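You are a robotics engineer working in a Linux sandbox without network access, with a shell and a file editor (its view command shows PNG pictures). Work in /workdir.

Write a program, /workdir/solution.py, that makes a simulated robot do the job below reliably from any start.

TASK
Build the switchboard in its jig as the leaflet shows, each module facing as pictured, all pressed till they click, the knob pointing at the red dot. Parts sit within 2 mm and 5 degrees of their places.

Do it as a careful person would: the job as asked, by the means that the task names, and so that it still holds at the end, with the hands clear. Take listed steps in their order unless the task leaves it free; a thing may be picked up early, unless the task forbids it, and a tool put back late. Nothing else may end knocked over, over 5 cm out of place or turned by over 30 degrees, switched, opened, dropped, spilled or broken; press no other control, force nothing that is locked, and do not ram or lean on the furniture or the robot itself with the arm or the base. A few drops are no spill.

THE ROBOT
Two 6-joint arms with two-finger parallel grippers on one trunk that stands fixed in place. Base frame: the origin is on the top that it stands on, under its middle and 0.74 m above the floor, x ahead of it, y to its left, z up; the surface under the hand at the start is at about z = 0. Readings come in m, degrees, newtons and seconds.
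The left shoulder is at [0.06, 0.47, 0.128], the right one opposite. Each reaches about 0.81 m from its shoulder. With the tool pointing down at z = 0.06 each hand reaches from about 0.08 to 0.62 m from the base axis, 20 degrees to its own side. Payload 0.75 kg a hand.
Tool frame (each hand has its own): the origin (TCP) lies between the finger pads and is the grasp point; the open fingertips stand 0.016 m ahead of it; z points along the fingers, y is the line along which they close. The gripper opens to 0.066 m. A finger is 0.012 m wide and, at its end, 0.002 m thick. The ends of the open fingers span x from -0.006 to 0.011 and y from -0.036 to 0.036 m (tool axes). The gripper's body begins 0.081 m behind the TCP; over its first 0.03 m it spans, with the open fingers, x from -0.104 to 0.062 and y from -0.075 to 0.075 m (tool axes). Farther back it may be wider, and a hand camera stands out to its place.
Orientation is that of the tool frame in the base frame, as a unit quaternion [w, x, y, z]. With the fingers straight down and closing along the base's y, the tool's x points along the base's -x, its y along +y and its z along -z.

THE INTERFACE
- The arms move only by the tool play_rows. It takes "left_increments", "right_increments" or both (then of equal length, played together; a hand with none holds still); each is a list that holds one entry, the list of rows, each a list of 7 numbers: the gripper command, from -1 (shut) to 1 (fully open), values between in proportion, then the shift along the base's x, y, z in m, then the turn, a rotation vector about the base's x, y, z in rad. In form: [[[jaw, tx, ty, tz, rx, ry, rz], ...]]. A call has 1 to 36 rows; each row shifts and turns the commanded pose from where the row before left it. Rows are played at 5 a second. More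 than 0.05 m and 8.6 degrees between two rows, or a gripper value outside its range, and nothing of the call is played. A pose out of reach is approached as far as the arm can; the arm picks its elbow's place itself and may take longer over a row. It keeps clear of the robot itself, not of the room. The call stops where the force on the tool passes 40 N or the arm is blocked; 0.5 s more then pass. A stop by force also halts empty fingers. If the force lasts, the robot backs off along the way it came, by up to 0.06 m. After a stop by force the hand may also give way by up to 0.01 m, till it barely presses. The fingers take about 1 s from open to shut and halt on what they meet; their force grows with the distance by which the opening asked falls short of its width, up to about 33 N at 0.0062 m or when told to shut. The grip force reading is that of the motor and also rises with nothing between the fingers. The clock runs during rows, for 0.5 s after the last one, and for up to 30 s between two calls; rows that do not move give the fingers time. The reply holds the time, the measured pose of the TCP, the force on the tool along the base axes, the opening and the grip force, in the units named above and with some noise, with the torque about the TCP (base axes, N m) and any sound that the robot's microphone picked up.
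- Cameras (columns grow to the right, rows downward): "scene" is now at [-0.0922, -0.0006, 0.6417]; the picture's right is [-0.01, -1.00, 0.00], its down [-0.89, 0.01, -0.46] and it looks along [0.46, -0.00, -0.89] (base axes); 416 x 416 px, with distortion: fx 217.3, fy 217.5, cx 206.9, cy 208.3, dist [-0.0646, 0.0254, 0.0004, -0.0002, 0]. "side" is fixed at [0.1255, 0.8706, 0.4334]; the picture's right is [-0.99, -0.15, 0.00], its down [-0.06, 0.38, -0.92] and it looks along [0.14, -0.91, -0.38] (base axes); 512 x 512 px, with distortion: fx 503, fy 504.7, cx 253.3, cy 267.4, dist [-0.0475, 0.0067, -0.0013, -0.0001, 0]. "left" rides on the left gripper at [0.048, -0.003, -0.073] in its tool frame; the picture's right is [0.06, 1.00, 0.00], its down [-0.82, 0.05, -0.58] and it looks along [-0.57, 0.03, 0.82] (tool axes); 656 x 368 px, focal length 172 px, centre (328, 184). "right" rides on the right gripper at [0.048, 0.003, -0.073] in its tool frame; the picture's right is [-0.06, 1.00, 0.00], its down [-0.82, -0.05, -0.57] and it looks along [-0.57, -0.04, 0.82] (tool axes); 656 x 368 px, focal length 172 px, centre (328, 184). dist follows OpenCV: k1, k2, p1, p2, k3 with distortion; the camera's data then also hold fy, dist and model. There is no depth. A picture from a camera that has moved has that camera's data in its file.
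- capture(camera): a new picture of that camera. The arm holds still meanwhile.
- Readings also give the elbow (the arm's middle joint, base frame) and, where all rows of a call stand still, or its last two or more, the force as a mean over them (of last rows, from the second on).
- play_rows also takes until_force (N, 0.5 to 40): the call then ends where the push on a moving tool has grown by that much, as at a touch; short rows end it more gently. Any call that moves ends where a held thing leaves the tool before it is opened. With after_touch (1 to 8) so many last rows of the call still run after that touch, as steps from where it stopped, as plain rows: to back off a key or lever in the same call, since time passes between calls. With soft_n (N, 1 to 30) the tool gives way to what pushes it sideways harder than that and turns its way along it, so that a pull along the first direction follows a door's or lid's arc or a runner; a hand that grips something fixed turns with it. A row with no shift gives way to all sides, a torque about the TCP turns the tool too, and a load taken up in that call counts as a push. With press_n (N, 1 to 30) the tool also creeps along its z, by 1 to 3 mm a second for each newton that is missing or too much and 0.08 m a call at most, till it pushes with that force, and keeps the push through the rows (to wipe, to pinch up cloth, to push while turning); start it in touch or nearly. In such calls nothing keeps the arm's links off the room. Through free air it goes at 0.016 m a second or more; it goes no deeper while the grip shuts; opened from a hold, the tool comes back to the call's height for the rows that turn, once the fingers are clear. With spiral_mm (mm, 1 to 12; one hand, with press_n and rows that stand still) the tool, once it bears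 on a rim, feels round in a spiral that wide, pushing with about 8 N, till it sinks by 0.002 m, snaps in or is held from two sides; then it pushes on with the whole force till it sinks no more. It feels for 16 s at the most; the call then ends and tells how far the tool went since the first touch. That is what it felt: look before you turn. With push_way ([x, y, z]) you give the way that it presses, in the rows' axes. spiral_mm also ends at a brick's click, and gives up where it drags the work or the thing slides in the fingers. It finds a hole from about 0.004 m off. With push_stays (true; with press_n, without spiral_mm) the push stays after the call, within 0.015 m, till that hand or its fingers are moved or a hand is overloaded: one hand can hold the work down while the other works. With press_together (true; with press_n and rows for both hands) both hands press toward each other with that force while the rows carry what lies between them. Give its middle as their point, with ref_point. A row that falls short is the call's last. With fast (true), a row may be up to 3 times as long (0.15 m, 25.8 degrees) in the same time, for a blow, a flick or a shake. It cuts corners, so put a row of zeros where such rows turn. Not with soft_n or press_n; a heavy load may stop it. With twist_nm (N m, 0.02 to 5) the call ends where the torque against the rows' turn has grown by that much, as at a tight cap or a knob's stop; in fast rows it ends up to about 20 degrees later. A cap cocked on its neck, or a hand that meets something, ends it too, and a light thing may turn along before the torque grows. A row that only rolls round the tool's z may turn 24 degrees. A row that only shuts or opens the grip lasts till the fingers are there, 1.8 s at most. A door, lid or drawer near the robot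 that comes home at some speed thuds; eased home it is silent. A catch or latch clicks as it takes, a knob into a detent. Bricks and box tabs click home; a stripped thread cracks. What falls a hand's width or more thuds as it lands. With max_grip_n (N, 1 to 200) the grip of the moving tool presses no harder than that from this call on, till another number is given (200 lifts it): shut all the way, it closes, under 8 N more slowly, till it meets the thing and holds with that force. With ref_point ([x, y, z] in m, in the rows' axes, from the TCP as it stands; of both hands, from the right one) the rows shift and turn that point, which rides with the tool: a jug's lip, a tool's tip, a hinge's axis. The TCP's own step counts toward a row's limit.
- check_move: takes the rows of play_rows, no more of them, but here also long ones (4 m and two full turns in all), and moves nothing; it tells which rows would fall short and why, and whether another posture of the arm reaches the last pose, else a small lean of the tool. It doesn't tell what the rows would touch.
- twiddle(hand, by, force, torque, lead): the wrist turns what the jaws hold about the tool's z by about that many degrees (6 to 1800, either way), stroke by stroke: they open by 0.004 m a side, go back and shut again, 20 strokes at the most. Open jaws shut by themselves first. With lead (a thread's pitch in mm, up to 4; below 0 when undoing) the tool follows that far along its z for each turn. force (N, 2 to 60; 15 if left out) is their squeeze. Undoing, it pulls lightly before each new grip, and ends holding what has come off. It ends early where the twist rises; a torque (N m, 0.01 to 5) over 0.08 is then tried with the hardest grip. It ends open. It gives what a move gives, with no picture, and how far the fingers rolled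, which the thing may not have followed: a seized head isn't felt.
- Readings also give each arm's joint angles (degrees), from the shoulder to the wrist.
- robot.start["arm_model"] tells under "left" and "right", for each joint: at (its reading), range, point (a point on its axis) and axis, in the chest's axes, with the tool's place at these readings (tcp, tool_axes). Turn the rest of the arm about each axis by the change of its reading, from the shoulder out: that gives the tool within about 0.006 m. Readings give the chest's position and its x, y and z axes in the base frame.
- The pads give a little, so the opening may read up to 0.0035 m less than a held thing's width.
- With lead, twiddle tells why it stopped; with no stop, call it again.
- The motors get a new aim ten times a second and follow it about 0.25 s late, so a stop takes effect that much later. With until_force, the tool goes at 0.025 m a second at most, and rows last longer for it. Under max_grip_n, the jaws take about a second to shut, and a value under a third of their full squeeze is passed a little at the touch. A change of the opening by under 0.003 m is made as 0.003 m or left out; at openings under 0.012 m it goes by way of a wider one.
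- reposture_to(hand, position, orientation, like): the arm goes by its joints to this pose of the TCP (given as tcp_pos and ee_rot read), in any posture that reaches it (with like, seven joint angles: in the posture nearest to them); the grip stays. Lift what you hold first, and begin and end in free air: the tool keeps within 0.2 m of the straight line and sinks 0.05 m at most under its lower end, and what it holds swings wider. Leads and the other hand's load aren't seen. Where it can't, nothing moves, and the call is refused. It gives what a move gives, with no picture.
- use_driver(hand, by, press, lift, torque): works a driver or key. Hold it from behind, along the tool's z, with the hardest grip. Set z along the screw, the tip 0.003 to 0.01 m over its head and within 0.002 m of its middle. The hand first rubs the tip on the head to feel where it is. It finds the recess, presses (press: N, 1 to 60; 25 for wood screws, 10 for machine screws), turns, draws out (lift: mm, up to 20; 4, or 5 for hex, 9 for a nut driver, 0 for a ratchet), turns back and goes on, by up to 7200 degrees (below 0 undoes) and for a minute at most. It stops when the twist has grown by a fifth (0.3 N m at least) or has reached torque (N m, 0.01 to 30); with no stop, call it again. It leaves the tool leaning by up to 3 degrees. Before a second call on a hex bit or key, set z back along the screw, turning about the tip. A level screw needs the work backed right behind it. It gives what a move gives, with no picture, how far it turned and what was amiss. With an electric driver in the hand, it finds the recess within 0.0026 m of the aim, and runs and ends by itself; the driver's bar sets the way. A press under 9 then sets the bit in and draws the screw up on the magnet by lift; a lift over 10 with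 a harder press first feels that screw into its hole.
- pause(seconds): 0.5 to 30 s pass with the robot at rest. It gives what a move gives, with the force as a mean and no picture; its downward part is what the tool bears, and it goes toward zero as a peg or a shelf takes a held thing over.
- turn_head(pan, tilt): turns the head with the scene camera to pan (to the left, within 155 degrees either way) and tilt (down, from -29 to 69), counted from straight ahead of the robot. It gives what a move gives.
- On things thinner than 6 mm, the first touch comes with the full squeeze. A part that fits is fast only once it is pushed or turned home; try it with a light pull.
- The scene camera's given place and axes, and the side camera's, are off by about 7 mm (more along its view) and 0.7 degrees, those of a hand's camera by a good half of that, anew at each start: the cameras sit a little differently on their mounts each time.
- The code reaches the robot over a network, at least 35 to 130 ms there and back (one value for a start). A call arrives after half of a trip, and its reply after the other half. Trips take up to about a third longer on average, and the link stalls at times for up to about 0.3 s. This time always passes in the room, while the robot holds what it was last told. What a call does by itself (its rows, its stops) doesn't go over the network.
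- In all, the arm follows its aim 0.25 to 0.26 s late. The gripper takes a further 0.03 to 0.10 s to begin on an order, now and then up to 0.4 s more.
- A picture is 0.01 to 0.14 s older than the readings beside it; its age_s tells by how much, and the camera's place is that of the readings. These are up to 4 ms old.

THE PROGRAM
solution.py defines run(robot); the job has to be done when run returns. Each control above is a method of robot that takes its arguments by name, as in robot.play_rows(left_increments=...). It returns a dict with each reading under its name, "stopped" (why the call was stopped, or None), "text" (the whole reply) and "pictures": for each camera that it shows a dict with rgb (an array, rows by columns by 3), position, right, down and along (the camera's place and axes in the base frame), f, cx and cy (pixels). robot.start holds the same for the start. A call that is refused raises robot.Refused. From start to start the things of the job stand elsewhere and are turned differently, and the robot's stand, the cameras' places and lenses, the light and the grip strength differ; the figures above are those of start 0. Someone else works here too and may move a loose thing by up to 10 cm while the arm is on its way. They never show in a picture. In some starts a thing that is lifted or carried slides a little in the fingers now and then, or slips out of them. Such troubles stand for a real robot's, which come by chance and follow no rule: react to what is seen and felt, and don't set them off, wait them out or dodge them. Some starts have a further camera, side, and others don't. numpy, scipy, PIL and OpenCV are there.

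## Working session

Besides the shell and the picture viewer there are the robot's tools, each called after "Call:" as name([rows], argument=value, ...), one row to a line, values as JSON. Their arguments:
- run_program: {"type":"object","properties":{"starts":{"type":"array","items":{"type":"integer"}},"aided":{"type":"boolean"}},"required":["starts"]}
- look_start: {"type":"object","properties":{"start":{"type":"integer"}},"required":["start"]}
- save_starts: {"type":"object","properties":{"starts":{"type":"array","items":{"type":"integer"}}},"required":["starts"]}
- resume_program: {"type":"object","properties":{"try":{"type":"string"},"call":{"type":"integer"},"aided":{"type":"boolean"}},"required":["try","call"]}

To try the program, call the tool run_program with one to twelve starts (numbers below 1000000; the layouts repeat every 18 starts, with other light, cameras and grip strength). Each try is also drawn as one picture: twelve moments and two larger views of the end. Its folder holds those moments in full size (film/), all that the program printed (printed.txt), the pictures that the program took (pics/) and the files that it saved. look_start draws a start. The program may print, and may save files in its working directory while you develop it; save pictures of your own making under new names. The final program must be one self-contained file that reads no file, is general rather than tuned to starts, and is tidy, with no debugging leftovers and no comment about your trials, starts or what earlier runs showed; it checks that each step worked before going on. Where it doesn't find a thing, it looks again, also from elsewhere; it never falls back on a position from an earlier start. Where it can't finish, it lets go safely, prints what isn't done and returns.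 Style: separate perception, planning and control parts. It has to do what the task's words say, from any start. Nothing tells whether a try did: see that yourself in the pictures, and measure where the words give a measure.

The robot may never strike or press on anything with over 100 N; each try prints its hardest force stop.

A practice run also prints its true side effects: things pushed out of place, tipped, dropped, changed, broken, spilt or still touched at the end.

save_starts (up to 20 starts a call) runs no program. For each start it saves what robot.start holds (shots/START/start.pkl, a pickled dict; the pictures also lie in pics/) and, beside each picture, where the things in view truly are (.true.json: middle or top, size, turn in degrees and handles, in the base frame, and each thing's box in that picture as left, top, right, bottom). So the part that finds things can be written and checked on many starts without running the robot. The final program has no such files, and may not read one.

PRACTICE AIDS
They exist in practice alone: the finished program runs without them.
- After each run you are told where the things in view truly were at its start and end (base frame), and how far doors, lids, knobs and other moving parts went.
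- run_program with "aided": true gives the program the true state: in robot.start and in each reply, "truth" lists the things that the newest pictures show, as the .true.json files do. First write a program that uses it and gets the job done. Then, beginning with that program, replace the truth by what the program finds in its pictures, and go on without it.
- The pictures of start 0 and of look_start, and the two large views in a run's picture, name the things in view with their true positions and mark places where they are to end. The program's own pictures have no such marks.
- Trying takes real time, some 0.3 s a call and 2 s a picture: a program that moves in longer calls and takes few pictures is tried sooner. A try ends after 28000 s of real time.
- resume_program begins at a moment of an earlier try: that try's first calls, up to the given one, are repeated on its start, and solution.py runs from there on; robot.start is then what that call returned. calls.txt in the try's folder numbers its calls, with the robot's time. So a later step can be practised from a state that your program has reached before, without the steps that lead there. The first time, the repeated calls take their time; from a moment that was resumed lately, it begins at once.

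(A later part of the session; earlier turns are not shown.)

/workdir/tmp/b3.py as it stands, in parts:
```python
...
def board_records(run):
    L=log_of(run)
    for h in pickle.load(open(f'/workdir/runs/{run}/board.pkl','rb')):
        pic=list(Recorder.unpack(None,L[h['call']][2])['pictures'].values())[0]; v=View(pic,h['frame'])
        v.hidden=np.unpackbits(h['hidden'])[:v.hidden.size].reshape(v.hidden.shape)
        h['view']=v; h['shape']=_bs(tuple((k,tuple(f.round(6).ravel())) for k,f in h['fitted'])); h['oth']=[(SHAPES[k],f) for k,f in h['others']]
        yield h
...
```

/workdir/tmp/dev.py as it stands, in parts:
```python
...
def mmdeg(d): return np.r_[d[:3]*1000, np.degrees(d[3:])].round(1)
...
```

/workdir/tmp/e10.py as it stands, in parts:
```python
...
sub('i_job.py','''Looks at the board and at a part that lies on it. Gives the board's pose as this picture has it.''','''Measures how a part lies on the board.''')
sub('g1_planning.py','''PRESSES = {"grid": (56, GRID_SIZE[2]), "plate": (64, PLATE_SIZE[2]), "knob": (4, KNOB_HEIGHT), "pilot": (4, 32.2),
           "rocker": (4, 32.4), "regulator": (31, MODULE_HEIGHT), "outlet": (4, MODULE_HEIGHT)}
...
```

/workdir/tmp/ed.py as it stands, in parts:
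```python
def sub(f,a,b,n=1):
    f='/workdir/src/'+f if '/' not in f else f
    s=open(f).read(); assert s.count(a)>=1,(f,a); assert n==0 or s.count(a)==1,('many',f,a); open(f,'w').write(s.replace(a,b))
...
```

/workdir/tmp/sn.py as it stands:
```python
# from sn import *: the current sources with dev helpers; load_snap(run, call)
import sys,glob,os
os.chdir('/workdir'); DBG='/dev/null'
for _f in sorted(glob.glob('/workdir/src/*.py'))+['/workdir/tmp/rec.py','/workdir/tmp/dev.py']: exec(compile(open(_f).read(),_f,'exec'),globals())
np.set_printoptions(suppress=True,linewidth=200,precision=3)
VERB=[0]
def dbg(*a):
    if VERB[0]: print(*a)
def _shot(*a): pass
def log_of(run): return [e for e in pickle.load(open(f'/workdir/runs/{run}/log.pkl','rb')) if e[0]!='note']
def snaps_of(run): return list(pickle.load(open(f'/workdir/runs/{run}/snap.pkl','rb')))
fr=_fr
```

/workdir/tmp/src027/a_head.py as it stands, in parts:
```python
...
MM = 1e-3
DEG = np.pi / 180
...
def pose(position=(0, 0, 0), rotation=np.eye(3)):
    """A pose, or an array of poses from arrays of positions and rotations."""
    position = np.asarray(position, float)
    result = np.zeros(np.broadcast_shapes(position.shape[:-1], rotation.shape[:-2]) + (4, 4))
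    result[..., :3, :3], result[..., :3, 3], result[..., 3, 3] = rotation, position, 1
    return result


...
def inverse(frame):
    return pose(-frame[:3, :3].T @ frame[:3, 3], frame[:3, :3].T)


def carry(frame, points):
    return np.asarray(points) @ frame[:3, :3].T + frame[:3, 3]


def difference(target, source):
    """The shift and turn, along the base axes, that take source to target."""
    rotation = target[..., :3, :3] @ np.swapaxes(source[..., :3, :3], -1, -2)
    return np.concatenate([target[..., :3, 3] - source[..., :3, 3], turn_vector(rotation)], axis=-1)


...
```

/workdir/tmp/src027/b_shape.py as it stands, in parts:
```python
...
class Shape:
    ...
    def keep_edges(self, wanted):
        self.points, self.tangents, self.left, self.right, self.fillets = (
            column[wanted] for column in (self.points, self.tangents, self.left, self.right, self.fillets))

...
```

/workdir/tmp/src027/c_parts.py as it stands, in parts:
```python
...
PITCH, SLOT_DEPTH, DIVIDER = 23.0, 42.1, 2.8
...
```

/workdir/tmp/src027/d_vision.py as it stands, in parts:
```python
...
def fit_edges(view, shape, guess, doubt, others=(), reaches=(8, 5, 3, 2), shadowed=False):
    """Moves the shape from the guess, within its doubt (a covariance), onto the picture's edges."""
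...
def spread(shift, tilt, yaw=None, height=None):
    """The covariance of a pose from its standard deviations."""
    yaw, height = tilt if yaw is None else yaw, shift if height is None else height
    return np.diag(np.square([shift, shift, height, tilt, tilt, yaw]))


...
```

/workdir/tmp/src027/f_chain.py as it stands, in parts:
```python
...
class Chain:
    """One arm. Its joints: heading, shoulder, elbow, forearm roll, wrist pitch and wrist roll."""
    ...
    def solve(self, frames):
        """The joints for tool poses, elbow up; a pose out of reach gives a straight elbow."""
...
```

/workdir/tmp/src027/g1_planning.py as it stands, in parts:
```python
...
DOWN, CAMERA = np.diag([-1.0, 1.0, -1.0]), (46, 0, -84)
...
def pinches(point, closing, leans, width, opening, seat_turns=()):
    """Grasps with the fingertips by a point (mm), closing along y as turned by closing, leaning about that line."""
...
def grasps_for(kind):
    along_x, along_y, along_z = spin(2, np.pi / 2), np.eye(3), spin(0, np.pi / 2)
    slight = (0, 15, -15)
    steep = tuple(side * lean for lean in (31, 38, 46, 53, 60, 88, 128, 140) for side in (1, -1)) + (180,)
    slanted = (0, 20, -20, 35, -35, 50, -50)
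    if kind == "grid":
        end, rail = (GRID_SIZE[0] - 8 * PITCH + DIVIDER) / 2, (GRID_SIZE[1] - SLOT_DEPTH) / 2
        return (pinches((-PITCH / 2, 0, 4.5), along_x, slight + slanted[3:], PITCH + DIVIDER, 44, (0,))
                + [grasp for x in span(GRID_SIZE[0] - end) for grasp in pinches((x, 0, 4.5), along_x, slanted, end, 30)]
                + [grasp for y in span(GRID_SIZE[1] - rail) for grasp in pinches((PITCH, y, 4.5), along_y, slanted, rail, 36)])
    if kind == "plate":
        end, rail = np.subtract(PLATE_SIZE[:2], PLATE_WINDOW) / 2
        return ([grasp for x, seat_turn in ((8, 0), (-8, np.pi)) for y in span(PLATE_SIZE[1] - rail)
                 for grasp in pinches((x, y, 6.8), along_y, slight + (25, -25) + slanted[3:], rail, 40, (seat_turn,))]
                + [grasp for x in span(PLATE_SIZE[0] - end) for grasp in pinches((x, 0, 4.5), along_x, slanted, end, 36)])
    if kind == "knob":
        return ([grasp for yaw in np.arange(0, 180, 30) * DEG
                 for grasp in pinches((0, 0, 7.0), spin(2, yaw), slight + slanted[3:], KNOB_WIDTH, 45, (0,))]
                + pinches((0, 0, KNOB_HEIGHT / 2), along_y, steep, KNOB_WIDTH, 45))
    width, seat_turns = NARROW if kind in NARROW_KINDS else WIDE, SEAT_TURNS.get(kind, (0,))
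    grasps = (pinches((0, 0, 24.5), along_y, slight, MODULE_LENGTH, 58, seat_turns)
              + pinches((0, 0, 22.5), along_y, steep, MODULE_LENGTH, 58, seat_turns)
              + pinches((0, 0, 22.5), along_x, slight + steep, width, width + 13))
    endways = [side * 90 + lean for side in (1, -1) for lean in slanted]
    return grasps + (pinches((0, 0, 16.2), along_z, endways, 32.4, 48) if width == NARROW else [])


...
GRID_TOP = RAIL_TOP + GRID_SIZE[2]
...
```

```bash
cd /workdir/tmp && python3 ov.py 027_start36 58,61,93,103,107,114 2 250; cat /workdir/src/d_vision.py
```

```text
# ======================================================================================
# Perception: cameras and the fitting of shapes to the edges in a picture
# ======================================================================================

class View:
    """A picture with the pose (x right, y down, z along) and the lens of its camera."""

    def __init__(self, picture, frame=None):
        self.rgb = np.asarray(picture["rgb"], np.float32)
        axes = np.array([picture["right"], picture["down"], picture["along"]], float).T
        stated = pose(picture["position"], Rotation.from_matrix(axes).as_matrix())
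        self.frame = stated if frame is None else frame
        self.focal = np.array([picture["f"], picture.get("fy", picture["f"])], float)
        self.middle = np.array([picture["cx"], picture["cy"]], float) - 0.5
        self.distortion = np.array(picture.get("dist", np.zeros(5)), float)
        self.hidden = np.zeros(self.rgb.shape[:2], np.uint8)
        self.eye = self.frame[:3, 3]

    @cached_property
    def tints(self):
        """Red and blue against green, and brightness, as logarithms relative to the green table."""
        image = np.log(cv2.GaussianBlur(self.rgb, (0, 0), 0.6) + 8)
        hue, brightness = image[..., [0, 2]] - image[..., [1]], image.mean(axis=2)
        table_hue = TABLE_HUE
        for tolerance in (0.22, 0.15):
            table = (np.linalg.norm(hue - table_hue, axis=2) < tolerance) & (self.hidden == 0) & (brightness > 3.3)
            table_hue = np.median(hue[table], axis=0) if table.any() else table_hue
        usual = np.median(brightness[table] if table.any() else brightness)
        total, weight = (cv2.GaussianBlur(np.float32(table * layer), (0, 0), 15) for layer in (brightness, 1))
        return np.float32(np.dstack([hue - table_hue, brightness - (total + 0.02 * usual) / (weight + 0.02)]))

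    def project(self, points):
        local = (np.asarray(points) - self.eye) @ self.frame[:3, :3]
        flat = local[..., :2] / np.maximum(local[..., 2:], 1e-4)
        if self.distortion.any():
            k1, k2, p1, p2, k3 = self.distortion
            x, y = flat[..., 0], flat[..., 1]
            r2 = np.minimum(x * x + y * y, 4.0)
            gain = 1 + r2 * (k1 + r2 * (k2 + r2 * k3))
            flat = np.stack([x * gain + 2 * p1 * x * y + p2 * (r2 + 2 * x * x),
                             y * gain + 2 * p2 * x * y + p1 * (r2 + 2 * y * y)], axis=-1)
        return flat * self.focal + self.middle

    def rays(self, pixels):
        flat = (np.asarray(pixels, float).reshape(-1, 2) - self.middle) / self.focal
        if self.distortion.any():
            flat = cv2.undistortPoints(flat[:, None], np.eye(3), self.distortion)[:, 0]
        return unit(np.c_[flat, np.ones(len(flat))]) @ self.frame[:3, :3].T

    def sample(self, pixels, image=None):
        """Colours at an array of pixel positions whose last axis is (column, row)."""
        image = self.rgb if image is None else image
        where = pixels.reshape(len(pixels), -1, 2).astype(np.float32)
        values = cv2.remap(image, where, None, cv2.INTER_LINEAR, borderMode=cv2.BORDER_REPLICATE)
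        return values.reshape(pixels.shape[:-1] + image.shape[2:])

    def tints_at(self, points):
        """The tints seen at an array of points, and which of the points are in sight."""
        pixels = self.project(points)
        return self.sample(pixels, self.tints), self.shows(pixels)

    def shows(self, pixels, margin=2):
        """Which pixel positions lie in the picture and are not hidden by the fingers."""
        rows, columns = self.hidden.shape
        u, v = np.round(pixels[..., 0]), np.round(pixels[..., 1])
        inside = (u >= margin) & (u < columns - margin) & (v >= margin) & (v < rows - margin)
        u, v = np.clip(u, 0, columns - 1).astype(int), np.clip(v, 0, rows - 1).astype(int)
        return inside & (self.hidden[v, u] == 0)


def shade(normal_z):
    """How bright a face looks under light from above, by the upward part of its normal."""
    return 0.58 + 0.42 * np.clip(normal_z, -0.3, 1)


def trace(eye, rays, things):
    """Distance, paint and upward part of the normal of what the rays meet; a miss is the table."""
    distance = np.full(len(rays), np.inf)
    paint, upward = np.full(len(rays), TABLE), np.ones(len(rays))
    for shape, frame in things:
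        reach, face = shape.cast(carry(inverse(frame), eye), rays @ frame[:3, :3])
        nearer = reach < distance
        distance[nearer] = reach[nearer]
        paint[nearer] = shape.face_paint[face[nearer]]
        upward[nearer] = shape.normals[face[nearer]] @ frame[2, :3]
    return distance, paint, upward


class Outline:
    """The edge samples of a shape that a view should show as clean steps in colour.

    Where shade may turn a step round, and all over a shape in the hand's shadow, any step will do.
    """

    def __init__(self, view, shape, frame, others=(), shadowed=False):
        points, facing = shape.edge_points(carry(inverse(frame), view.eye))
        pixels = view.project(carry(frame, points))
        index = np.flatnonzero(facing & view.shows(pixels))
        self.index, self.points, self.tangents = index, points[index], shape.tangents[index]
        if len(index) == 0:
            return
        pixels, across = self.in_picture(view, frame)
        offsets = np.array([-1.8, -0.7, 0.0, 0.7, 1.8])
        probes = pixels[:, None] + offsets[:, None] * across[:, None]
        distance, paint, upward = trace(view.eye, view.rays(probes), [(shape, frame), *others])
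        colour = (PAINT_COLOURS[paint] * shade(upward)[:, None]).reshape(len(index), len(offsets), 3)
        behind = distance.reshape(len(index), -1) - np.linalg.norm(carry(frame, self.points) - view.eye, axis=1)[:, None]
        in_sight = behind[:, 2] > -1.0 * MM - 2 * shape.fillets[index, 0]
        paint = paint.reshape(len(index), -1)
        if shadowed:
            paint[behind > 8 * MM], colour[behind > 8 * MM] = TABLE, PAINT_COLOURS[TABLE]
        self.contrast = colour[:, -1] - colour[:, 0]
        dimmed = colour * np.where(upward > 0.6, 1, 0.4).reshape(len(index), -1, 1)
        either_way = shadowed | (np.sum(unit(self.contrast) * unit(dimmed[:, -1] - dimmed[:, 0]), axis=1) < 0.3)
        step = np.linalg.norm(self.contrast, axis=1)
        mixed = (np.linalg.norm(colour[:, 0] - colour[:, 1], axis=1)
                 + np.linalg.norm(colour[:, 3] - colour[:, 4], axis=1))
        keep = in_sight & (step > 20) & (mixed < 0.6 * step)
        keep &= view.shows(probes).all(axis=1)
        self.certainty = (np.minimum(step / 80, 1) * np.where(paint[:, 0] == paint[:, -1], 0.3, 1))[keep]
        self.index, self.points = self.index[keep], self.points[keep]
        self.tangents, self.contrast, self.either_way = self.tangents[keep], self.contrast[keep], either_way[keep]

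    def __len__(self):
        return len(self.points)

    def in_picture(self, view, frame):
        """The samples' pixel positions and the directions across their edges."""
        pixels = view.project(carry(frame, self.points))
        along = unit(view.project(carry(frame, self.points + 0.2 * MM * self.tangents)) - pixels)
        return pixels, np.c_[-along[:, 1], along[:, 0]]

    def search(self, view, frame, reach):
        """How far across each sample the picture's matching edge lies, and how clear it is."""
        pixels, across = self.in_picture(view, frame)
        steps = np.arange(-reach - 1.5, reach + 1.51, 0.5)
        along = np.c_[across[:, 1], -across[:, 0]]
        line = pixels[:, None] + steps[:, None] * across[:, None]
        colours = sum(view.sample(line + side * along[:, None]) for side in (-1, 0, 1)) / 3
        change = colours[:, 4:] + colours[:, 3:-1] - colours[:, 1:-3] - colours[:, :-4]
        steps = steps[2:-2]
        alike = np.maximum(np.sum(unit(change) * unit(self.contrast)[:, None], axis=2), self.either_way[:, None])
        response = np.linalg.norm(change, axis=2) * alike ** 2 * view.shows(line[:, 2:-2], margin=0)
        expected = np.minimum(np.linalg.norm(self.contrast, axis=1), np.where(self.either_way, 60, np.inf))
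        is_peak = (response[:, 1:-1] >= response[:, :-2]) & (response[:, 1:-1] > response[:, 2:])
        clarity = response[:, 1:-1] / (response[:, 1:-1] + 0.3 * expected[:, None] + 4)
        merit = is_peak * clarity * np.exp(-0.5 * (steps[1:-1] / reach) ** 2)
        best, rows = merit.argmax(axis=1), np.arange(len(pixels))
        before, at, after = (response[rows, best + k] for k in range(3))
        fraction = 0.5 * (before - after) / np.minimum(before - 2 * at + after, -1e-6)
        offset = steps[best + 1] + 0.5 * np.clip(fraction, -0.5, 0.5)
        return offset, np.where(merit[rows, best] > 0, clarity[rows, best], 0.0)

    def slopes(self, view, frame):
        """How each sample moves across its edge, in pixels, with a shift and turn of the shape."""
        pixels, across = self.in_picture(view, frame)
        world = carry(frame, self.points)
        by_shift = np.stack([np.sum((view.project(world + 1e-5 * axis) - pixels) * across, axis=1)
                             for axis in np.eye(3)], axis=1) / 1e-5
        return np.c_[by_shift, np.cross(world - frame[:3, 3], by_shift)]


class Fit:
    """A fitted pose, its information matrix and the share of the outline that agrees with it."""

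    def __init__(self, frame, information=np.zeros((6, 6)), agreement=0.0, count=0):
        self.frame, self.information, self.agreement, self.count = frame, information, agreement, count
        self.evidence = count * (agreement - 0.4)


def fit_edges(view, shape, guess, doubt, others=(), reaches=(8, 5, 3, 2), shadowed=False):
    """Moves the shape from the guess, within its doubt (a covariance), onto the picture's edges."""
    frame, prior = guess, np.linalg.inv(doubt)
    fit = Fit(guess)
    for reach in reaches:
        outline = Outline(view, shape, frame, others, shadowed)
        if len(outline) < 8:
            return Fit(guess)
        for _ in range(2):
            offset, clarity = outline.search(view, frame, reach)
            slopes = outline.slopes(view, frame)
            back, step = difference(guess, frame), np.zeros(6)
            worth = clarity ** 2 / 0.4 ** 2 * min(1.0, 60 / len(outline))
            for scale in np.geomspace(reach, max(0.5, reach / 4), 5):
                weight = worth / (1 + ((offset - slopes @ step) / scale) ** 2) ** 2
                information = slopes.T @ (weight[:, None] * slopes)
                step = np.linalg.solve(information + prior, slopes.T @ (weight * offset) + prior @ back)
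            frame = moved(frame, step)
        agrees = (np.abs(offset - slopes @ step) < 0.9) & (clarity > 0.35)
        fit = Fit(frame, information, float(np.average(agrees, weights=outline.certainty)), outline.certainty.sum())
    return fit


def spread(shift, tilt, yaw=None, height=None):
    """The covariance of a pose from its standard deviations."""
    yaw, height = tilt if yaw is None else yaw, shift if height is None else height
    return np.diag(np.square([shift, shift, height, tilt, tilt, yaw]))


def hide_fingers(view, tool, opening):
    """Marks the pixels behind the fingers of the hand that carries the camera."""
    for prism in finger_prisms(opening) + knuckle_prisms(opening):
        corners = np.clip(view.project(carry(tool, prism.corners)), -5000, 5000)
        cv2.fillConvexPoly(view.hidden, cv2.convexHull(np.round(corners).astype(np.int32)), 1)
    view.hidden = cv2.dilate(view.hidden, np.ones((5, 5), np.uint8))


def find_mount(picture, stated_mount, opening):
    """Where a hand camera truly sits in its tool frame, judged by the outline of the fingers."""
    view = View(picture, stated_mount)
    fingers = Shape(finger_prisms(opening), 1.5)
    fingers.keep_edges(fingers.points[:, 2] > np.where(fingers.points[:, 0] < 0, -22, -12) * MM)
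    fits = [fit_edges(view, fingers, pose((x * MM, y * MM, 0)), spread(6 * MM, 0.15 * DEG), reaches=(10, 7, 4, 2))
            for x in (0, -4, 4) for y in (0, -4, 4)]
    best = max(fits, key=lambda fit: fit.agreement)
    return inverse(best.frame) @ stated_mount, best.agreement
```

View /workdir/tmp/a.png

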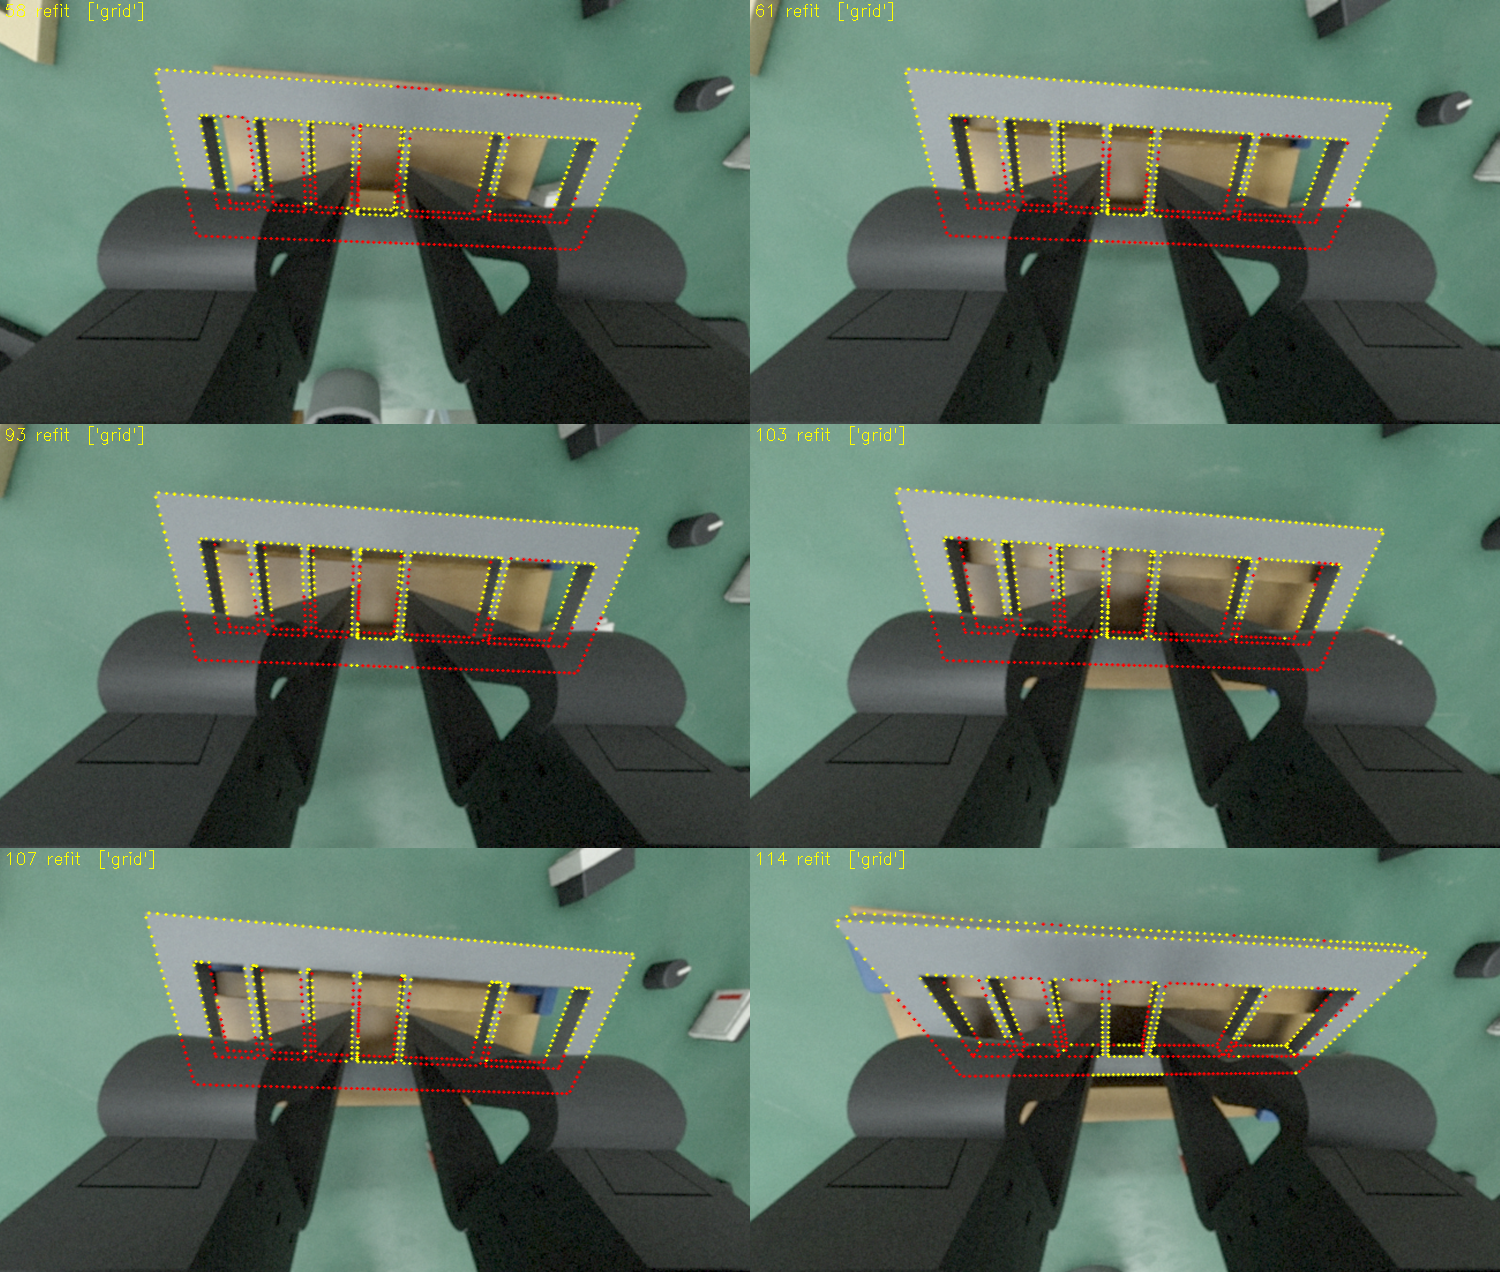

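```bash
cd /workdir && cat tmp/b4.py; cat tmp/rec.py; ls runs | tail -60 | tr '\n' ' '
```

```text
from b3 import *
rows=[]
for run in sorted(glob.glob('runs/025*/board.pkl')):
    run=run.split('/')[1]; o=[]
    for h in board_records(run):
        sh=copy(h['shape']); p=sh.points/MM
        if h['fitted']: sh.keep_edges((np.abs(p[:,1])>24)|(np.abs(p[:,0])>106)|(p[:,2]>GRID_TOP-1))
        f=fit_edges(h['view'],h['shape'],h['board'],spread(4*MM,1*DEG),h['oth'],(9,6,4,2))
        g=fit_edges(h['view'],sh,h['board'],spread(4*MM,1*DEG),h['oth'],(9,6,4,2))
        k=fit_edges(h['view'],sh,h['board'],spread(4*MM,1*DEG),h['oth'],(9,6,4,2),shadowed=True)
        pin=h['tool']@PINCH
        d=lambda a,b: np.abs(mmdeg(difference(inverse(a)@pin,inverse(b)@pin))[:3]).max()
        rows.append((f.agreement,g.agreement,k.agreement,d(f.frame,g.frame),d(f.frame,k.frame),h['res'] is None))
        if min(f.agreement,g.agreement)<.62 or d(f.frame,g.frame)>.7: print(run,h['call'],h['held'],len(h['fitted']),np.round(rows[-1],2),round(g.count),mmdeg(difference(g.frame,h['board'])))
rows=np.array(rows); print(np.percentile(rows[rows[:,5]==0],[5,25,50,75,95],axis=0))
import pickle, time
MAX_CALLS, MAX_WALL = 900, 3000
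class Recorder:
    def __init__(s, robot, replay=None, upto=0):
        s.robot = robot; s.Refused = robot.Refused; s.t0 = time.time(); s.old = []; s.fresh = 0
        if replay:
            L = [e for e in pickle.load(open(f'/workdir/runs/{replay}/log.pkl', 'rb')) if e[0] != 'note']
            s.start = s.unpack(L[0][2]); s.old = L[1:upto + 1]
        else: s.start = robot.start
        s.log = [('start', {}, s.pack(s.start), 0)]
    def pack(s, r):
        r = dict(r)
        if r.get('pictures'):
            r['pictures'] = {k: {**p, 'rgb': cv2.imencode('.png', np.asarray(p['rgb']))[1].tobytes()} for k, p in r['pictures'].items()}
        return r
    def unpack(s, r):
        r = dict(r)
        if r.get('pictures'): r['pictures'] = {k: {**p, 'rgb': cv2.imdecode(np.frombuffer(p['rgb'], np.uint8), 1)} for k, p in r['pictures'].items()}
        return r
    def note(s, *a): s.log.append(('note', {}, a, time.time() - s.t0))
    def __getattr__(s, name):
        def call(**kw):
            if s.old:
                e = s.old.pop(0); assert e[0] == name, ('replay differs', len(s.log), e[0], name); s.log.append(e)
                if isinstance(e[2], str): raise s.Refused(e[2])
                return s.unpack(e[2])
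            s.fresh += 1
            if s.fresh > MAX_CALLS or time.time() - s.t0 > MAX_WALL: raise SystemExit('dev limit')
            try:
                r = getattr(s.robot, name)(**kw)
            except s.Refused as e:
                s.log.append((name, kw, str(e), time.time() - s.t0)); raise
            s.log.append((name, kw, s.pack(r), time.time() - s.t0)); return r
        return call
    def save(s): pickle.dump(s.log, open('log.pkl', 'wb'))
005_start9 006_start0 006_start7 007_start14 008_start0 008_start3 009_start0 010_start0 011_start0 012_start0 012_start1 013_start0 014_start0 015_start2 016_start14 017_start14 018_start1 018_start3 019_start1 019_start3 020_start1 020_start3 021_start1 021_start3 022_start1 022_start3 022_start4 022_start9 023_start9 024_start0 024_start10 024_start11 024_start9 025_start19 025_start20 025_start21 025_start22 025_start23 025_start24 025_start25 025_start30 025_start31 025_start33 025_start34 025_start35 026_start14 027_start19 027_start20 027_start21 027_start23 027_start24 027_start25 027_start26 027_start27 027_start32 027_start33 027_start34 027_start36 028_start19 029_start19 
```

```bash
cd /workdir && cat tmp/bd.py tmp/b3.py; df -h /workdir | tail -1; du -sh runs
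```

```text
# bd.py RUN... : replays the seat/secure moves of a run with the sources of that run, and dumps the board sightings
import sys,glob,os
os.chdir('/workdir'); DBG='/dev/null'
src=sys.argv[1]
for _f in sorted(glob.glob(f'/workdir/{src}/*.py'))+['/workdir/tmp/rec.py','/workdir/tmp/dev.py']: exec(compile(open(_f).read(),_f,'exec'),globals())
def dbg(*a): pass
def _shot(*a): pass
class End(Exception): pass
class Fake:
    class Refused(Exception): pass
    def __init__(s,start): s.start=start
    def __getattr__(s,n):
        def f(**k): raise End()
        return f
old=Scout._fit_board
for run in sys.argv[2:]:
    L=[e for e in pickle.load(open(f'runs/{run}/log.pkl','rb')) if e[0]!='note']
    S=sorted(pickle.load(open(f'runs/{run}/snap.pkl','rb')))
    out=[]
    txt=open(f'runs/{run}/dbg.txt').read()
    def fb(s,view,board,held):
        as_seen = board @ inverse(s.bench.jig.frame)
        rec=dict(call=len(_dbg['R'].log)-1,frame=view.frame,hidden=np.packbits(view.hidden),board=board,
             fitted=[(p.kind,inverse(s.bench.jig.frame)@p.frame) for p in s.bench.fitted],
             others=[(p.kind,p.frame if p is held else as_seen@p.frame) for p in s.bench.loose if p is held or s.bench.on_board(p)],held=held and held.kind,res=None,
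             tool=[a.tool for a in s.bench.arms if a.side==_dbg['R'].log[-1][1]['camera']][0])
        out.append(rec); rec['res']=old(s,view,board,held); return rec['res']
    Scout._fit_board=fb
    for c,nxt in zip(S,S[1:]+[len(L)]):
        if f'#{c} ' not in txt or not any(l.startswith(f'#{c} ') and ('SEAT' in l or 'PRESS' in l) for l in txt.splitlines()): continue
        R=_dbg['R']=Recorder(Fake({})); R.log=L[:c+1]; R.old=L[c+1:nxt+1]
        job=load_snap(run,c)
        kind,x,z=STEPS[len(job.bench.fitted)]
        try: job._move(kind,job.bench.jig.frame@pose((x*MM,0,z*MM)))
        except (Mishap,End): pass
        except AssertionError as e: print('differs',run,c,e)
    pickle.dump(out,open(f'runs/{run}/board.pkl','wb')); print(run,len(out),sum(r['res'] is None for r in out),flush=True)
from sn import *
@cache
def _bs(key):
    return Shape([prism.placed(np.array(f).reshape(4,4)) for k,f in (('jig',tuple(np.eye(4).ravel())),)+key for prism in SHAPES[k].prisms],3.0)
def board_records(run):
    L=log_of(run)
    for h in pickle.load(open(f'/workdir/runs/{run}/board.pkl','rb')):
        pic=list(Recorder.unpack(None,L[h['call']][2])['pictures'].values())[0]; v=View(pic,h['frame'])
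        v.hidden=np.unpackbits(h['hidden'])[:v.hidden.size].reshape(v.hidden.shape)
        h['view']=v; h['shape']=_bs(tuple((k,tuple(f.round(6).ravel())) for k,f in h['fitted'])); h['oth']=[(SHAPES[k],f) for k,f in h['others']]
        yield h
def draw(view,shape,frame,others,shadowed=False,sc=1.15,gamma=0.6):
    im=cv2.resize((255*(view.rgb/255)**gamma).astype(np.uint8),None,fx=sc,fy=sc,interpolation=cv2.INTER_CUBIC)
    o=Outline(view,shape,frame,others,shadowed)
    if len(o):
        px,_=o.in_picture(view,frame); off,cl=o.search(view,frame,2)
        for u,a,c in zip(px,off,cl):
            cv2.circle(im,tuple(np.round(((u+.5)*sc-.5)*8).astype(int)),9,(0,255,255) if abs(a)<.9 and c>.35 else (255,0,0),-1,cv2.LINE_AA,3)
    return np.ascontiguousarray(im[:,:,::-1])
def sheet(ims,cols,out='/workdir/tmp/a.png'):
    while len(ims)%cols: ims.append(np.zeros_like(ims[0]))
    cv2.imwrite(out,np.vstack([np.hstack(ims[i:i+cols]) for i in range(0,len(ims),cols)]))
if __name__=='__main__':
    ims=[]
    for a in sys.argv[1:]:
        run,calls=a.split(':'); calls=[int(c) for c in calls.split(',')]
        for h in board_records(run):
            if h['call'] in calls:
                f=fit_edges(h['view'],h['shape'],h['board'],spread(4*MM,1*DEG),h['oth'],(9,6,4,2))
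                im=draw(h['view'],h['shape'],f.frame,h['oth']); cv2.putText(im,f"{run} {h['call']} {f.agreement:.2f} {mmdeg(difference(f.frame,h['board']))}",(4,16),0,.5,(0,255,255),1); ims.append(im)
    sheet(ims,2)
/dev/vda        252G  5.5G   76G   7% /
3.9G	runs
```

```bash
cd /workdir && sed -i 's/def fb(s,view,board,held):/def fb(s,view,board,held,*more):/; s/old(s,view,board,held)/old(s,view,board,held,*more)/' tmp/bd.py && time python3 tmp/bd.py tmp/src027 $(ls runs | grep ^027) 2>&1 | tail -14
cat > tmp/b5.py <<'E'
from b3 import *
rows={}
for run in sorted(glob.glob('runs/027*/board.pkl')):
    run=run.split('/')[1]
    for h in board_records(run):
        sh=copy(h['shape']); x,y,z=np.abs(sh.points.T)/MM
        if h['fitted']: sh.keep_edges(~((x<106)&(y<24)&(z<GRID_TOP-1)))
        f=fit_edges(h['view'],sh,h['board'],spread(4*MM,1*DEG),h['oth'],(9,6,4,2))
        sd=np.sqrt(np.diag(np.linalg.inv(f.information+np.linalg.inv(spread(4*MM,1*DEG)))))
        rows.setdefault(h['held'],[]).append((f.agreement,f.count,*mmdeg(sd)[:3]))
        if h['held']=='grid':
            g=h['others'][0][1]; cam=carry(inverse(g),h['view'].eye)
            print(run,h['call'],round(f.agreement,2),round(f.count),'sd',mmdeg(sd),'chg',mmdeg(difference(f.frame,h['board'])),'cam',(cam*1000).round())
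for k,r in rows.items(): print(k,len(r),'\n',np.percentile(r,[0,5,25,50,95],axis=0).T.round(2))
E
cd tmp && python3 b5.py
```

```text
    self._push(arm, home, HARDEST_PUSH)
    ~~~~~~~~~~^^^^^^^^^^^^^^^^^^^^^^^^^
  File "/workdir/tmp/dev.py", line 14, in new
    r = old(*a, **k)
  File "/workdir/tmp/src027/i_job.py", line 351, in _push
    arm.bear(home, [force - 1.5, force])
    ~~~~~~~~^^^^^^^^^^^^^^^^^^^^^^^^^^^^
  File "/workdir/tmp/dev.py", line 15, in new
    if after: after(r, *a, **k)
              ~~~~~^^^^^^^^^^^^
  File "/workdir/tmp/dev.py", line 101, in <lambda>
    _wrap(Arm, 'bear', after=lambda r, arm, home, f: arm.part is None and dbg('      bear', f[-1], mmdeg(difference(arm.tool, home)), 'tilt', np.degrees(arm.tool[2, :2]).round(1), arm.force, arm.torque, arm.clicks))
                                                                                                                                                                                               ^^^^^^^^^^
AttributeError: 'Arm' object has no attribute 'torque'
real	0m8.297s
user	0m13.475s
sys	0m1.028s
```

```bash
cd /workdir && sed -i 's/arm.force, arm.torque, arm.clicks/arm.force, getattr(arm, "torque", 0), arm.clicks/' tmp/dev.py && time python3 tmp/bd.py tmp/src027 $(ls runs | grep ^027) 2>&1 | tail -14; cd tmp && python3 b5.py
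```

```text
027_start19 75 0
027_start20 30 0
027_start21 31 0
027_start23 35 0
027_start24 34 0
027_start25 42 0
027_start26 32 0
027_start27 30 0
027_start32 32 0
027_start33 33 0
027_start34 48 0
027_start36 56 5
027_start19 59 0.91 221 sd [0.1 0.3 0.2 0.2 0.3 0. ] chg [ 0.   0.2 -0.2 -0.2 -0.1 -0. ] cam [-18.  45.  90.]
027_start19 62 0.97 135 sd [0.1 0.4 0.4 0.3 0.2 0.1] chg [-0.1 -0.2  0.5  0.6  0.3  0.2] cam [-18.  45.  90.]
027_start19 66 0.9 144 sd [0.1 0.5 0.3 0.5 0.2 0. ] chg [-0.2  0.4 -0.2 -0.8 -0.1 -0.1] cam [-18.  45.  90.]
027_start20 73 0.9 226 sd [0.1 0.4 0.3 0.2 0.3 0. ] chg [ 0.   0.2 -0.2 -0.1  0.2 -0.1] cam [-12. -47.  96.]
027_start20 76 0.92 127 sd [0.1 0.5 0.5 0.7 0.3 0.1] chg [ 0.5  0.3  0.6 -0.3 -0.3  0. ] cam [-12. -46.  96.]
027_start20 80 0.97 146 sd [0.1 0.4 0.3 0.5 0.2 0. ] chg [-0.5 -0.4 -0.   0.3  0.2 -0. ] cam [-12. -46.  96.]
027_start21 73 0.88 222 sd [0.1 0.3 0.2 0.2 0.3 0. ] chg [-0.   0.5  0.  -0.2  0.1  0.1] cam [-12.  48.  91.]
027_start21 76 0.93 150 sd [0.1 0.3 0.3 0.2 0.3 0. ] chg [ 0.  -0.3 -0.  -0.2  0.1 -0. ] cam [-12.  47.  91.]
027_start21 80 0.85 145 sd [0.1 0.5 0.3 0.5 0.2 0. ] chg [-0.1  0.5  0.7  0.   0.2  0. ] cam [-12.  47.  91.]
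027_start23 58 0.91 197 sd [0.1 0.3 0.2 0.2 0.3 0. ] chg [-0.2  0.1 -0.3  0.  -0.2 -0.1] cam [-11. -41. 100.]
027_start23 61 0.9 155 sd [0.1 0.3 0.2 0.2 0.2 0. ] chg [ 0.2  0.4  0.1 -0.1  0.1  0.1] cam [-12. -41. 100.]
027_start23 65 0.94 124 sd [0.1 0.4 0.3 0.5 0.2 0.1] chg [-0.2  0.1  0.8 -0.5 -0.2 -0. ] cam [-12. -41. 100.]
027_start24 61 0.89 224 sd [0.1 0.3 0.3 0.2 0.3 0.1] chg [ 0.   0.2 -0.2 -0.2  0.1 -0.1] cam [-14.  48.  94.]
027_start24 64 0.93 148 sd [0.1 0.3 0.4 0.3 0.3 0.1] chg [-0.1 -0.4  0.3  0.3  0.1  0.1] cam [-14.  47.  94.]
027_start24 68 0.87 145 sd [0.1 0.5 0.4 0.6 0.2 0. ] chg [-0.2  0.2  0.2 -0.2  0.1 -0. ] cam [-14.  47.  94.]
027_start25 77 1.0 127 sd [0.1 1.2 0.3 0.7 0.5 0.2] chg [-0.  -0.  -0.8  0.2 -0.1 -0. ] cam [-12. -19.  97.]
027_start25 80 0.96 101 sd [0.1 0.4 0.4 0.6 0.5 0.1] chg [-0.   0.1  0.4 -0.5  0.6  0.1] cam [-12. -18.  97.]
027_start25 84 0.66 15 sd [0.6 0.8 0.7 0.9 0.9 0.1] chg [-0.4  0.3 -0.2  0.2 -0.   0.1] cam [-12. -19.  97.]
027_start26 75 0.87 216 sd [0.1 0.3 0.3 0.2 0.3 0. ] chg [-0.4  0.2 -0.1  0.   0.1  0.1] cam [-10.  46.  87.]
027_start26 78 0.79 161 sd [0.1 0.3 0.2 0.2 0.3 0.1] chg [ 0.2 -0.2  0.3 -0.2 -0.5  0. ] cam [-10.  46.  87.]
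027_start26 82 0.9 153 sd [0.  0.5 0.2 0.4 0.2 0. ] chg [-0.2 -0.1 -0.6 -0.2  0.5 -0.1] cam [-10.  46.  87.]
027_start27 58 0.94 214 sd [0.1 0.3 0.2 0.2 0.3 0. ] chg [ 0.   0.6 -0.  -0.1  0.3 -0.1] cam [-9. 46. 88.]
027_start27 61 0.93 146 sd [0.1 0.4 0.4 0.3 0.3 0.1] chg [ 0.  -0.1  0.4  0.4  0.   0. ] cam [-9. 46. 88.]
027_start27 65 0.9 140 sd [0.1 0.5 0.3 0.5 0.2 0. ] chg [-0.2  0.3  0.1 -0.6 -0.2 -0. ] cam [-9. 46. 88.]
027_start32 57 0.92 210 sd [0.1 0.3 0.3 0.2 0.3 0.1] chg [-0.2 -0.1  0.4  0.1 -0.  -0. ] cam [-9. 43. 93.]
027_start32 60 0.94 126 sd [0.1 0.5 0.3 0.7 0.3 0.1] chg [ 0.5 -0.4  0.7  0.4 -0.8  0. ] cam [-9. 43. 93.]
027_start32 64 0.83 132 sd [0.1 0.5 0.3 0.6 0.2 0.1] chg [-0.5  0.1 -0.1 -0.4  0.3 -0.1] cam [-9. 43. 93.]
027_start33 76 0.97 113 sd [0.1 1.6 0.7 0.8 0.7 0.2] chg [ 0.1 -0.3 -0.6  0.  -0.2  0.1] cam [-6. 20. 98.]
027_start33 79 0.95 176 sd [0.1 0.8 0.5 0.4 0.3 0.1] chg [ 0.  -3.9  3.4  0.4  3.4  0. ] cam [-5. 21. 98.]
027_start33 82 0.84 46 sd [0.3 0.7 0.5 0.5 0.5 0.1] chg [-0.6  4.7 -2.5 -1.2 -2.1 -0.1] cam [-5. 21. 98.]
027_start33 85 0.93 102 sd [0.2 1.2 1.  0.4 0.7 0.1] chg [ 0.7 -0.2 -1.4  0.5 -0.1  0.1] cam [-5. 21. 98.]
027_start33 89 0.91 50 sd [0.1 0.3 0.3 0.2 0.3 0.1] chg [-0.4  0.   1.9 -0.2 -0.4  0. ] cam [-6. 21. 98.]
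027_start34 60 0.96 176 sd [0.1 0.4 0.2 0.3 0.3 0.1] chg [ 0.1  0.3 -0.1  0.1 -0.5 -0.2] cam [ -4. -29. 104.]
027_start34 63 0.91 173 sd [0.1 0.3 0.3 0.2 0.3 0. ] chg [0.2 0.4 0.3 0.1 0.2 0.2] cam [ -4. -29. 104.]
027_start34 67 0.86 131 sd [0.1 0.4 0.3 0.4 0.2 0.1] chg [-0.1  0.1  0.4 -0.1  0.1 -0.1] cam [ -4. -29. 104.]
027_start36 58 0.96 164 sd [0.1 1.  0.3 0.6 0.4 0.2] chg [ 0.9 -1.2 -0.5  0.6 -0.1  0.2] cam [-18.  13. 106.]
027_start36 61 0.39 79 sd [0.2 2.3 0.9 0.8 0.8 0.2] chg [ 0.7 -4.5  5.7 -1.  -0.1  0.9] cam [-19.  13. 106.]
027_start36 64 0.88 136 sd [0.1 1.1 0.4 0.7 0.6 0.2] chg [ 0.2  0.4 -0.7 -0.6  1.  -0.1] cam [-18.  13. 106.]
027_start36 67 0.45 74 sd [0.2 1.7 0.7 0.8 0.6 0.2] chg [ 1.8  4.6  4.4  0.3 -0.2  1.6] cam [-18.  13. 106.]
027_start36 70 0.89 52 sd [0.2 0.8 0.3 0.6 0.5 0.1] chg [ 0.4 -0.4 -0.5  0.2 -0.3  0.1] cam [-18.  13. 106.]
027_start36 73 0.41 56 sd [0.3 1.1 0.9 0.9 0.8 0.2] chg [ 2.4 -1.  -1.4 -0.3 -0.1  1. ] cam [-19.  13. 106.]
027_start36 76 0.86 102 sd [0.2 1.1 0.4 0.7 0.6 0.2] chg [ 0.4  0.5 -0.5 -0.7  1.  -0. ] cam [-18.  13. 106.]
027_start36 79 0.49 78 sd [0.2 1.7 1.3 0.6 0.6 0.1] chg [-0.5  1.5  2.1  0.8 -1.3 -0.2] cam [-19.  13. 106.]
027_start36 83 0.93 108 sd [0.1 0.5 0.4 0.6 0.5 0.2] chg [ 0.4 -3.2 -1.8  0.4 -0.2  0.3] cam [-19.  12. 106.]
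027_start36 87 0.36 91 sd [0.3 1.2 0.9 0.7 0.7 0.2] chg [3.  6.5 7.  0.4 0.  0. ] cam [-19.  13. 106.]
027_start36 90 0.92 46 sd [0.3 0.7 0.2 0.5 0.6 0.1] chg [ 0.2 -0.4 -0.6  0.2 -0.2  0.1] cam [-19.  12. 106.]
027_start36 93 0.86 85 sd [0.3 2.3 1.1 0.6 0.8 0.2] chg [ 3.9 -0.8 -0.7 -1.5 -0.   0.1] cam [-19.  13. 106.]
027_start36 96 0.69 30 sd [0.5 2.9 2.9 0.9 0.9 0.2] chg [ 4.9  1.4 -0.8  0.2 -0.   0. ] cam [-19.  13. 106.]
027_start36 99 0.59 27 sd [0.3 1.1 1.4 0.9 1.  0.2] chg [ 4.9  1.2  1.2  0.1  0.  -0.2] cam [-19.  13. 106.]
027_start36 103 0.01 85 sd [0.6 0.9 0.9 0.9 1.  0.7] chg [ 0.5  2.7  3.9  0.  -0.2  0.2] cam [-21.  16. 106.]
027_start36 107 0.73 72 sd [0.3 1.6 1.3 0.7 0.9 0.2] chg [ 5.4 -2.7 -5.6 -1.5  0.8  0.1] cam [-22.  17. 106.]
027_start36 110 0.52 97 sd [0.5 2.4 1.8 0.8 0.9 0.3] chg [ 0.6 -3.  -3.9 -0.5  0.6  0.1] cam [-21.  17. 106.]
027_start36 114 0.16 93 sd [0.5 1.5 1.  0.7 0.9 0.4] chg [ 4.1  2.7 -6.6  0.7  0.1  0.6] cam [-24.  56.  87.]
027_start36 118 0.17 140 sd [0.5 0.9 1.  0.6 0.7 0.2] chg [ 1.8 -0.2  0.8  0.1  0.   0.3] cam [-24.  57.  86.]
027_start36 140 0.95 83 sd [0.1 1.2 0.3 0.7 0.5 0.2] chg [ 0.1 -0.2 -0.8  0.   0.2  0.2] cam [-18.  15. 100.]
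027_start36 143 0.68 54 sd [0.3 0.9 1.2 0.7 0.9 0.2] chg [ 3.8 -0.5 -1.  -0.5  0.2 -0.3] cam [-18.  15. 100.]
027_start36 146 0.65 60 sd [0.2 2.  1.8 0.6 0.5 0.1] chg [-3.5 -0.4  0.4  0.6 -0.1  0.1] cam [-18.  16. 100.]
027_start36 149 0.8 87 sd [0.3 3.7 1.3 0.7 0.9 0.2] chg [ 3.9  0.  -0.7 -0.4  0.1  0.6] cam [-18.  15. 100.]
027_start36 153 0.93 62 sd [0.1 0.4 0.2 0.4 0.3 0.1] chg [-4.1  0.3  1.8  0.4 -0.6 -0.5] cam [-18.  16. 100.]
grid 59 
 [[  0.01   0.34   0.76   0.9    0.97]
 [ 15.41  44.2   80.84 126.53 220.67]
 [  0.     0.1    0.1    0.1    0.5 ]
 [  0.3    0.3    0.4    0.5    2.31]
 [  0.2    0.2    0.3    0.4    1.44]]
None 82 
 [[  0.8    0.86   0.91   0.96   0.99]
 [105.69 142.67 164.78 200.62 323.07]
 [  0.1    0.1    0.2    0.2    0.6 ]
 [  0.1    0.1    0.2    0.2    0.5 ]
 [  0.2    0.2    0.3    0.3    0.4 ]]
pilot 36 
 [[  0.87   0.88   0.92   0.94   0.98]
 [169.61 220.8  375.04 418.25 498.69]
 [  0.1    0.2    0.2    0.2    0.2 ]
 [  0.1    0.1    0.1    0.2    0.3 ]
 [  0.2    0.2    0.2    0.3    0.4 ]]
rocker 129 
 [[  0.77   0.81   0.89   0.93   0.98]
 [165.71 177.05 255.69 332.13 522.36]
 [  0.1    0.1    0.1    0.2    0.2 ]
 [  0.1    0.1    0.1    0.2    0.36]
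 [  0.1    0.2    0.2    0.3    0.4 ]]
regulator 37 
 [[  0.83   0.85   0.88   0.93   0.98]
 [143.2  182.47 270.46 313.54 356.5 ]
 [  0.1    0.1    0.1    0.2    0.2 ]
 [  0.1    0.1    0.2    0.2    0.3 ]
 [  0.2    0.2    0.2    0.3    0.3 ]]
outlet 36 
 [[  0.88   0.89   0.93   0.94   0.99]
 [199.17 250.95 406.09 490.08 571.24]
 [  0.1    0.1    0.2    0.2    0.2 ]
 [  0.1    0.1    0.1    0.2    0.43]
 [  0.1    0.18   0.2    0.3    0.4 ]]
plate 45 
 [[  0.65   0.68   0.8    0.91   0.98]
 [107.58 140.21 166.06 213.85 279.94]
 [  0.1    0.12   0.2    0.2    0.5 ]
 [  0.1    0.2    0.2    0.3    0.6 ]
 [  0.2    0.2    0.3    0.3    0.48]]
knob 54 
 [[  0.88   0.91   0.96   0.97   0.99]
 [219.45 265.63 334.06 437.   614.54]
 [  0.1    0.1    0.1    0.1    0.2 ]
 [  0.1    0.1    0.1    0.1    0.2 ]
 [  0.1    0.1    0.2    0.2    0.3 ]]
real	1m57.479s
user	3m24.605s
sys	0m7.074s
```

```bash
cd /workdir/tmp && cat > e1.py <<'E'
from ed import *
sub('g1_planning.py','''        return (pinches((-PITCH / 2, 0, 4.5), along_x, slight + slanted[3:], PITCH + DIVIDER, 44, (0,))
''','''        by_dividers = pinches((-PITCH / 2, 0, 4.5), along_x, slight + slanted[3:], PITCH + DIVIDER, 44, (0,))
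        seeing_past_it = [grasp for grasp in by_dividers if abs(carry(grasp.tool, np.multiply(CAMERA, MM))[1]) > 30 * MM]
        return (seeing_past_it
''')
E
python3 e1.py; cat p1.py | head -60; cat > q4.py <<'E'
from sn import *
import re
rows=[]
for run in sorted(glob.glob('runs/02[3-9]*/log.pkl')):
    run=run.split('/')[1]; L=log_of(run)
    if not isinstance(L[0][2],dict) or 'arm_model' not in L[0][2]: continue
    ch={s:Chain(L[0][2],s) for s in ('left','right')}
    for n,e in enumerate(L):
        r=e[2]
        if e[0]=='play_rows' and isinstance(r,dict):
            side=[k for k in e[1] if 'increments' in k][0].split('_')[0]; c=ch[side]
            w,x,y,z=r[side+'_ee_rot']; T=pose(r[side+'_tcp_pos'],Rotation.from_quat([x,y,z,w]).as_matrix()); q=c.solve(T)
            if q[2]>130*DEG:
                rows.append((run,n,side,"robot's body" in r['text'],q,T,c.shoulder,r[side+'_grip_width'],r['text']))
pickle.dump(rows,open('tmp/near.pkl','wb')); print(len(rows),sum(r[3] for r in rows))
E
python3 q4.py
```

```text
import sys,time; sys.path.insert(0,'/workdir/tmp')
from c1 import *
class Fake:
    def __init__(s,st): s.start=st
def world(s,rng,jit=0):
    st=pickle.load(open(f'/workdir/shots/{s}/start.pkl','rb')); v=View(st['pictures']['scene'])
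    B=Bench([Arm(Fake(st),sd) for sd in ('left','right')])
    jig=find_large(v,'jig',(.28,0,0),.35); B.set_jig(jig,find_leaflet(v,jig.frame)); B.places=TopView(v,[]).table_places(.03)
    E=[]
    for t in truths(s):
        if KIND.get(t['name']) in('grid','plate'): E.append(find_large(v,KIND[t['name']],(.25,0,0),.55).frame[:2,3]-t['centre'][:2])
    E=np.mean(E,0)
    for t in truths(s):
        t['centre'][:2]+=E
        if t['name'] in KIND:
            k=KIND[t['name']]; rest='upright' if t['tilt']<40 else rng.choice(['left side','right side'])
            B.loose.append(Part(k,resting(k,rest,np.r_[t['centre'][:2],0],np.array([t['yaw']*DEG+jit*rng.uniform(0,7)]))[0]))
    for a in B.arms: park(a)
    return B
def park(a): a.joints=a.model.joints(pose(a.chain.shoulder*(1,1,0)+(.25,0,.26),DOWN)); a.parked=True
def drive(B,a,goal,opening,part=None,g=None):
    for o in B.arms:
        if o is not a: park(o)
    a.parked=False
    p=B.room(a,part).route(goal,opening,None if part is None else part_balls(part.shape,inverse(g.tool)))
    a.joints=a.model.joints(goal)
    return 'NOROUTE' if p is None else len(p)
if __name__=='__main__':
  for s in map(int,sys.argv[2:]):
    rng=np.random.default_rng(s+int(sys.argv[1])*100); B=world(s,rng,int(sys.argv[1])>0); t0=time.time(); out=f'{s} jig {B.jig.frame[:2,3]} cal {[len(calibration_poses(B.room(a),B.jig.frame)) for a in B.arms]} looks {sum(look_pose([B.room(a) for a in B.arms],p.middle*(1,1,0)) is not None for p in B.loose)}:'
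    for kind,x,z in STEPS:
        seat=B.jig.frame@pose((x*MM,0,z*MM)); out+=f' | {kind[:3]}'
        for n in range(6):
            for part in sorted((p for p in B.loose if p.kind==kind),key=lambda p:length(p.middle-B.jig.middle)):
                c=MovePlanner(B,part,seat).first_grasp()
                if c: break
            if c is None: out+=f' NOGRASP{part.middle[:2].round(2)}'; break
            a,g=c; r1=drive(B,a,part.frame@g.tool@pose(-STANDOFF*Z),g.opening); a.joints=a.model.joints(B.room(a).raised(part.frame@g.tool,LIFT))
            lean=np.degrees(np.arccos(min(1,-(part.frame@g.tool)[2,2])))
            T=MovePlanner(B,part,B.jig.frame).resting_pose(a,g) if g.rough else MovePlanner(B,part,seat).destination(a,g); out+=' ROUGH'*g.rough
            if T is None: out+=' NODEST'; break
            fin=np.allclose(T[:3,3],seat[:3,3])
            r2=drive(B,a,B.room(a).raised(T@g.tool,CARRYING_HEIGHT-T[2,3] if fin else LIFT),g.width,part,g); part.frame=T
            out+=f' {a.side[0]}{lean:.0f}({r1},{r2})'
            if fin:
                pp=press_pose([B.room(a,part,at_board=True) for a in B.arms],kind,T) if kind!='grid' else 0
                out+=f' S{np.degrees(np.arccos(min(1,-(T@g.tool)[2,2]))):.0f}'+(' NOPRESS' if pp is None else '')
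                break
            a.joints=a.model.joints(T@g.tool@pose(-STANDOFF*Z))
        B.add_fitted(part,seat)
    print(out,f'{time.time()-t0:.0f}s',flush=True)
232 18
```

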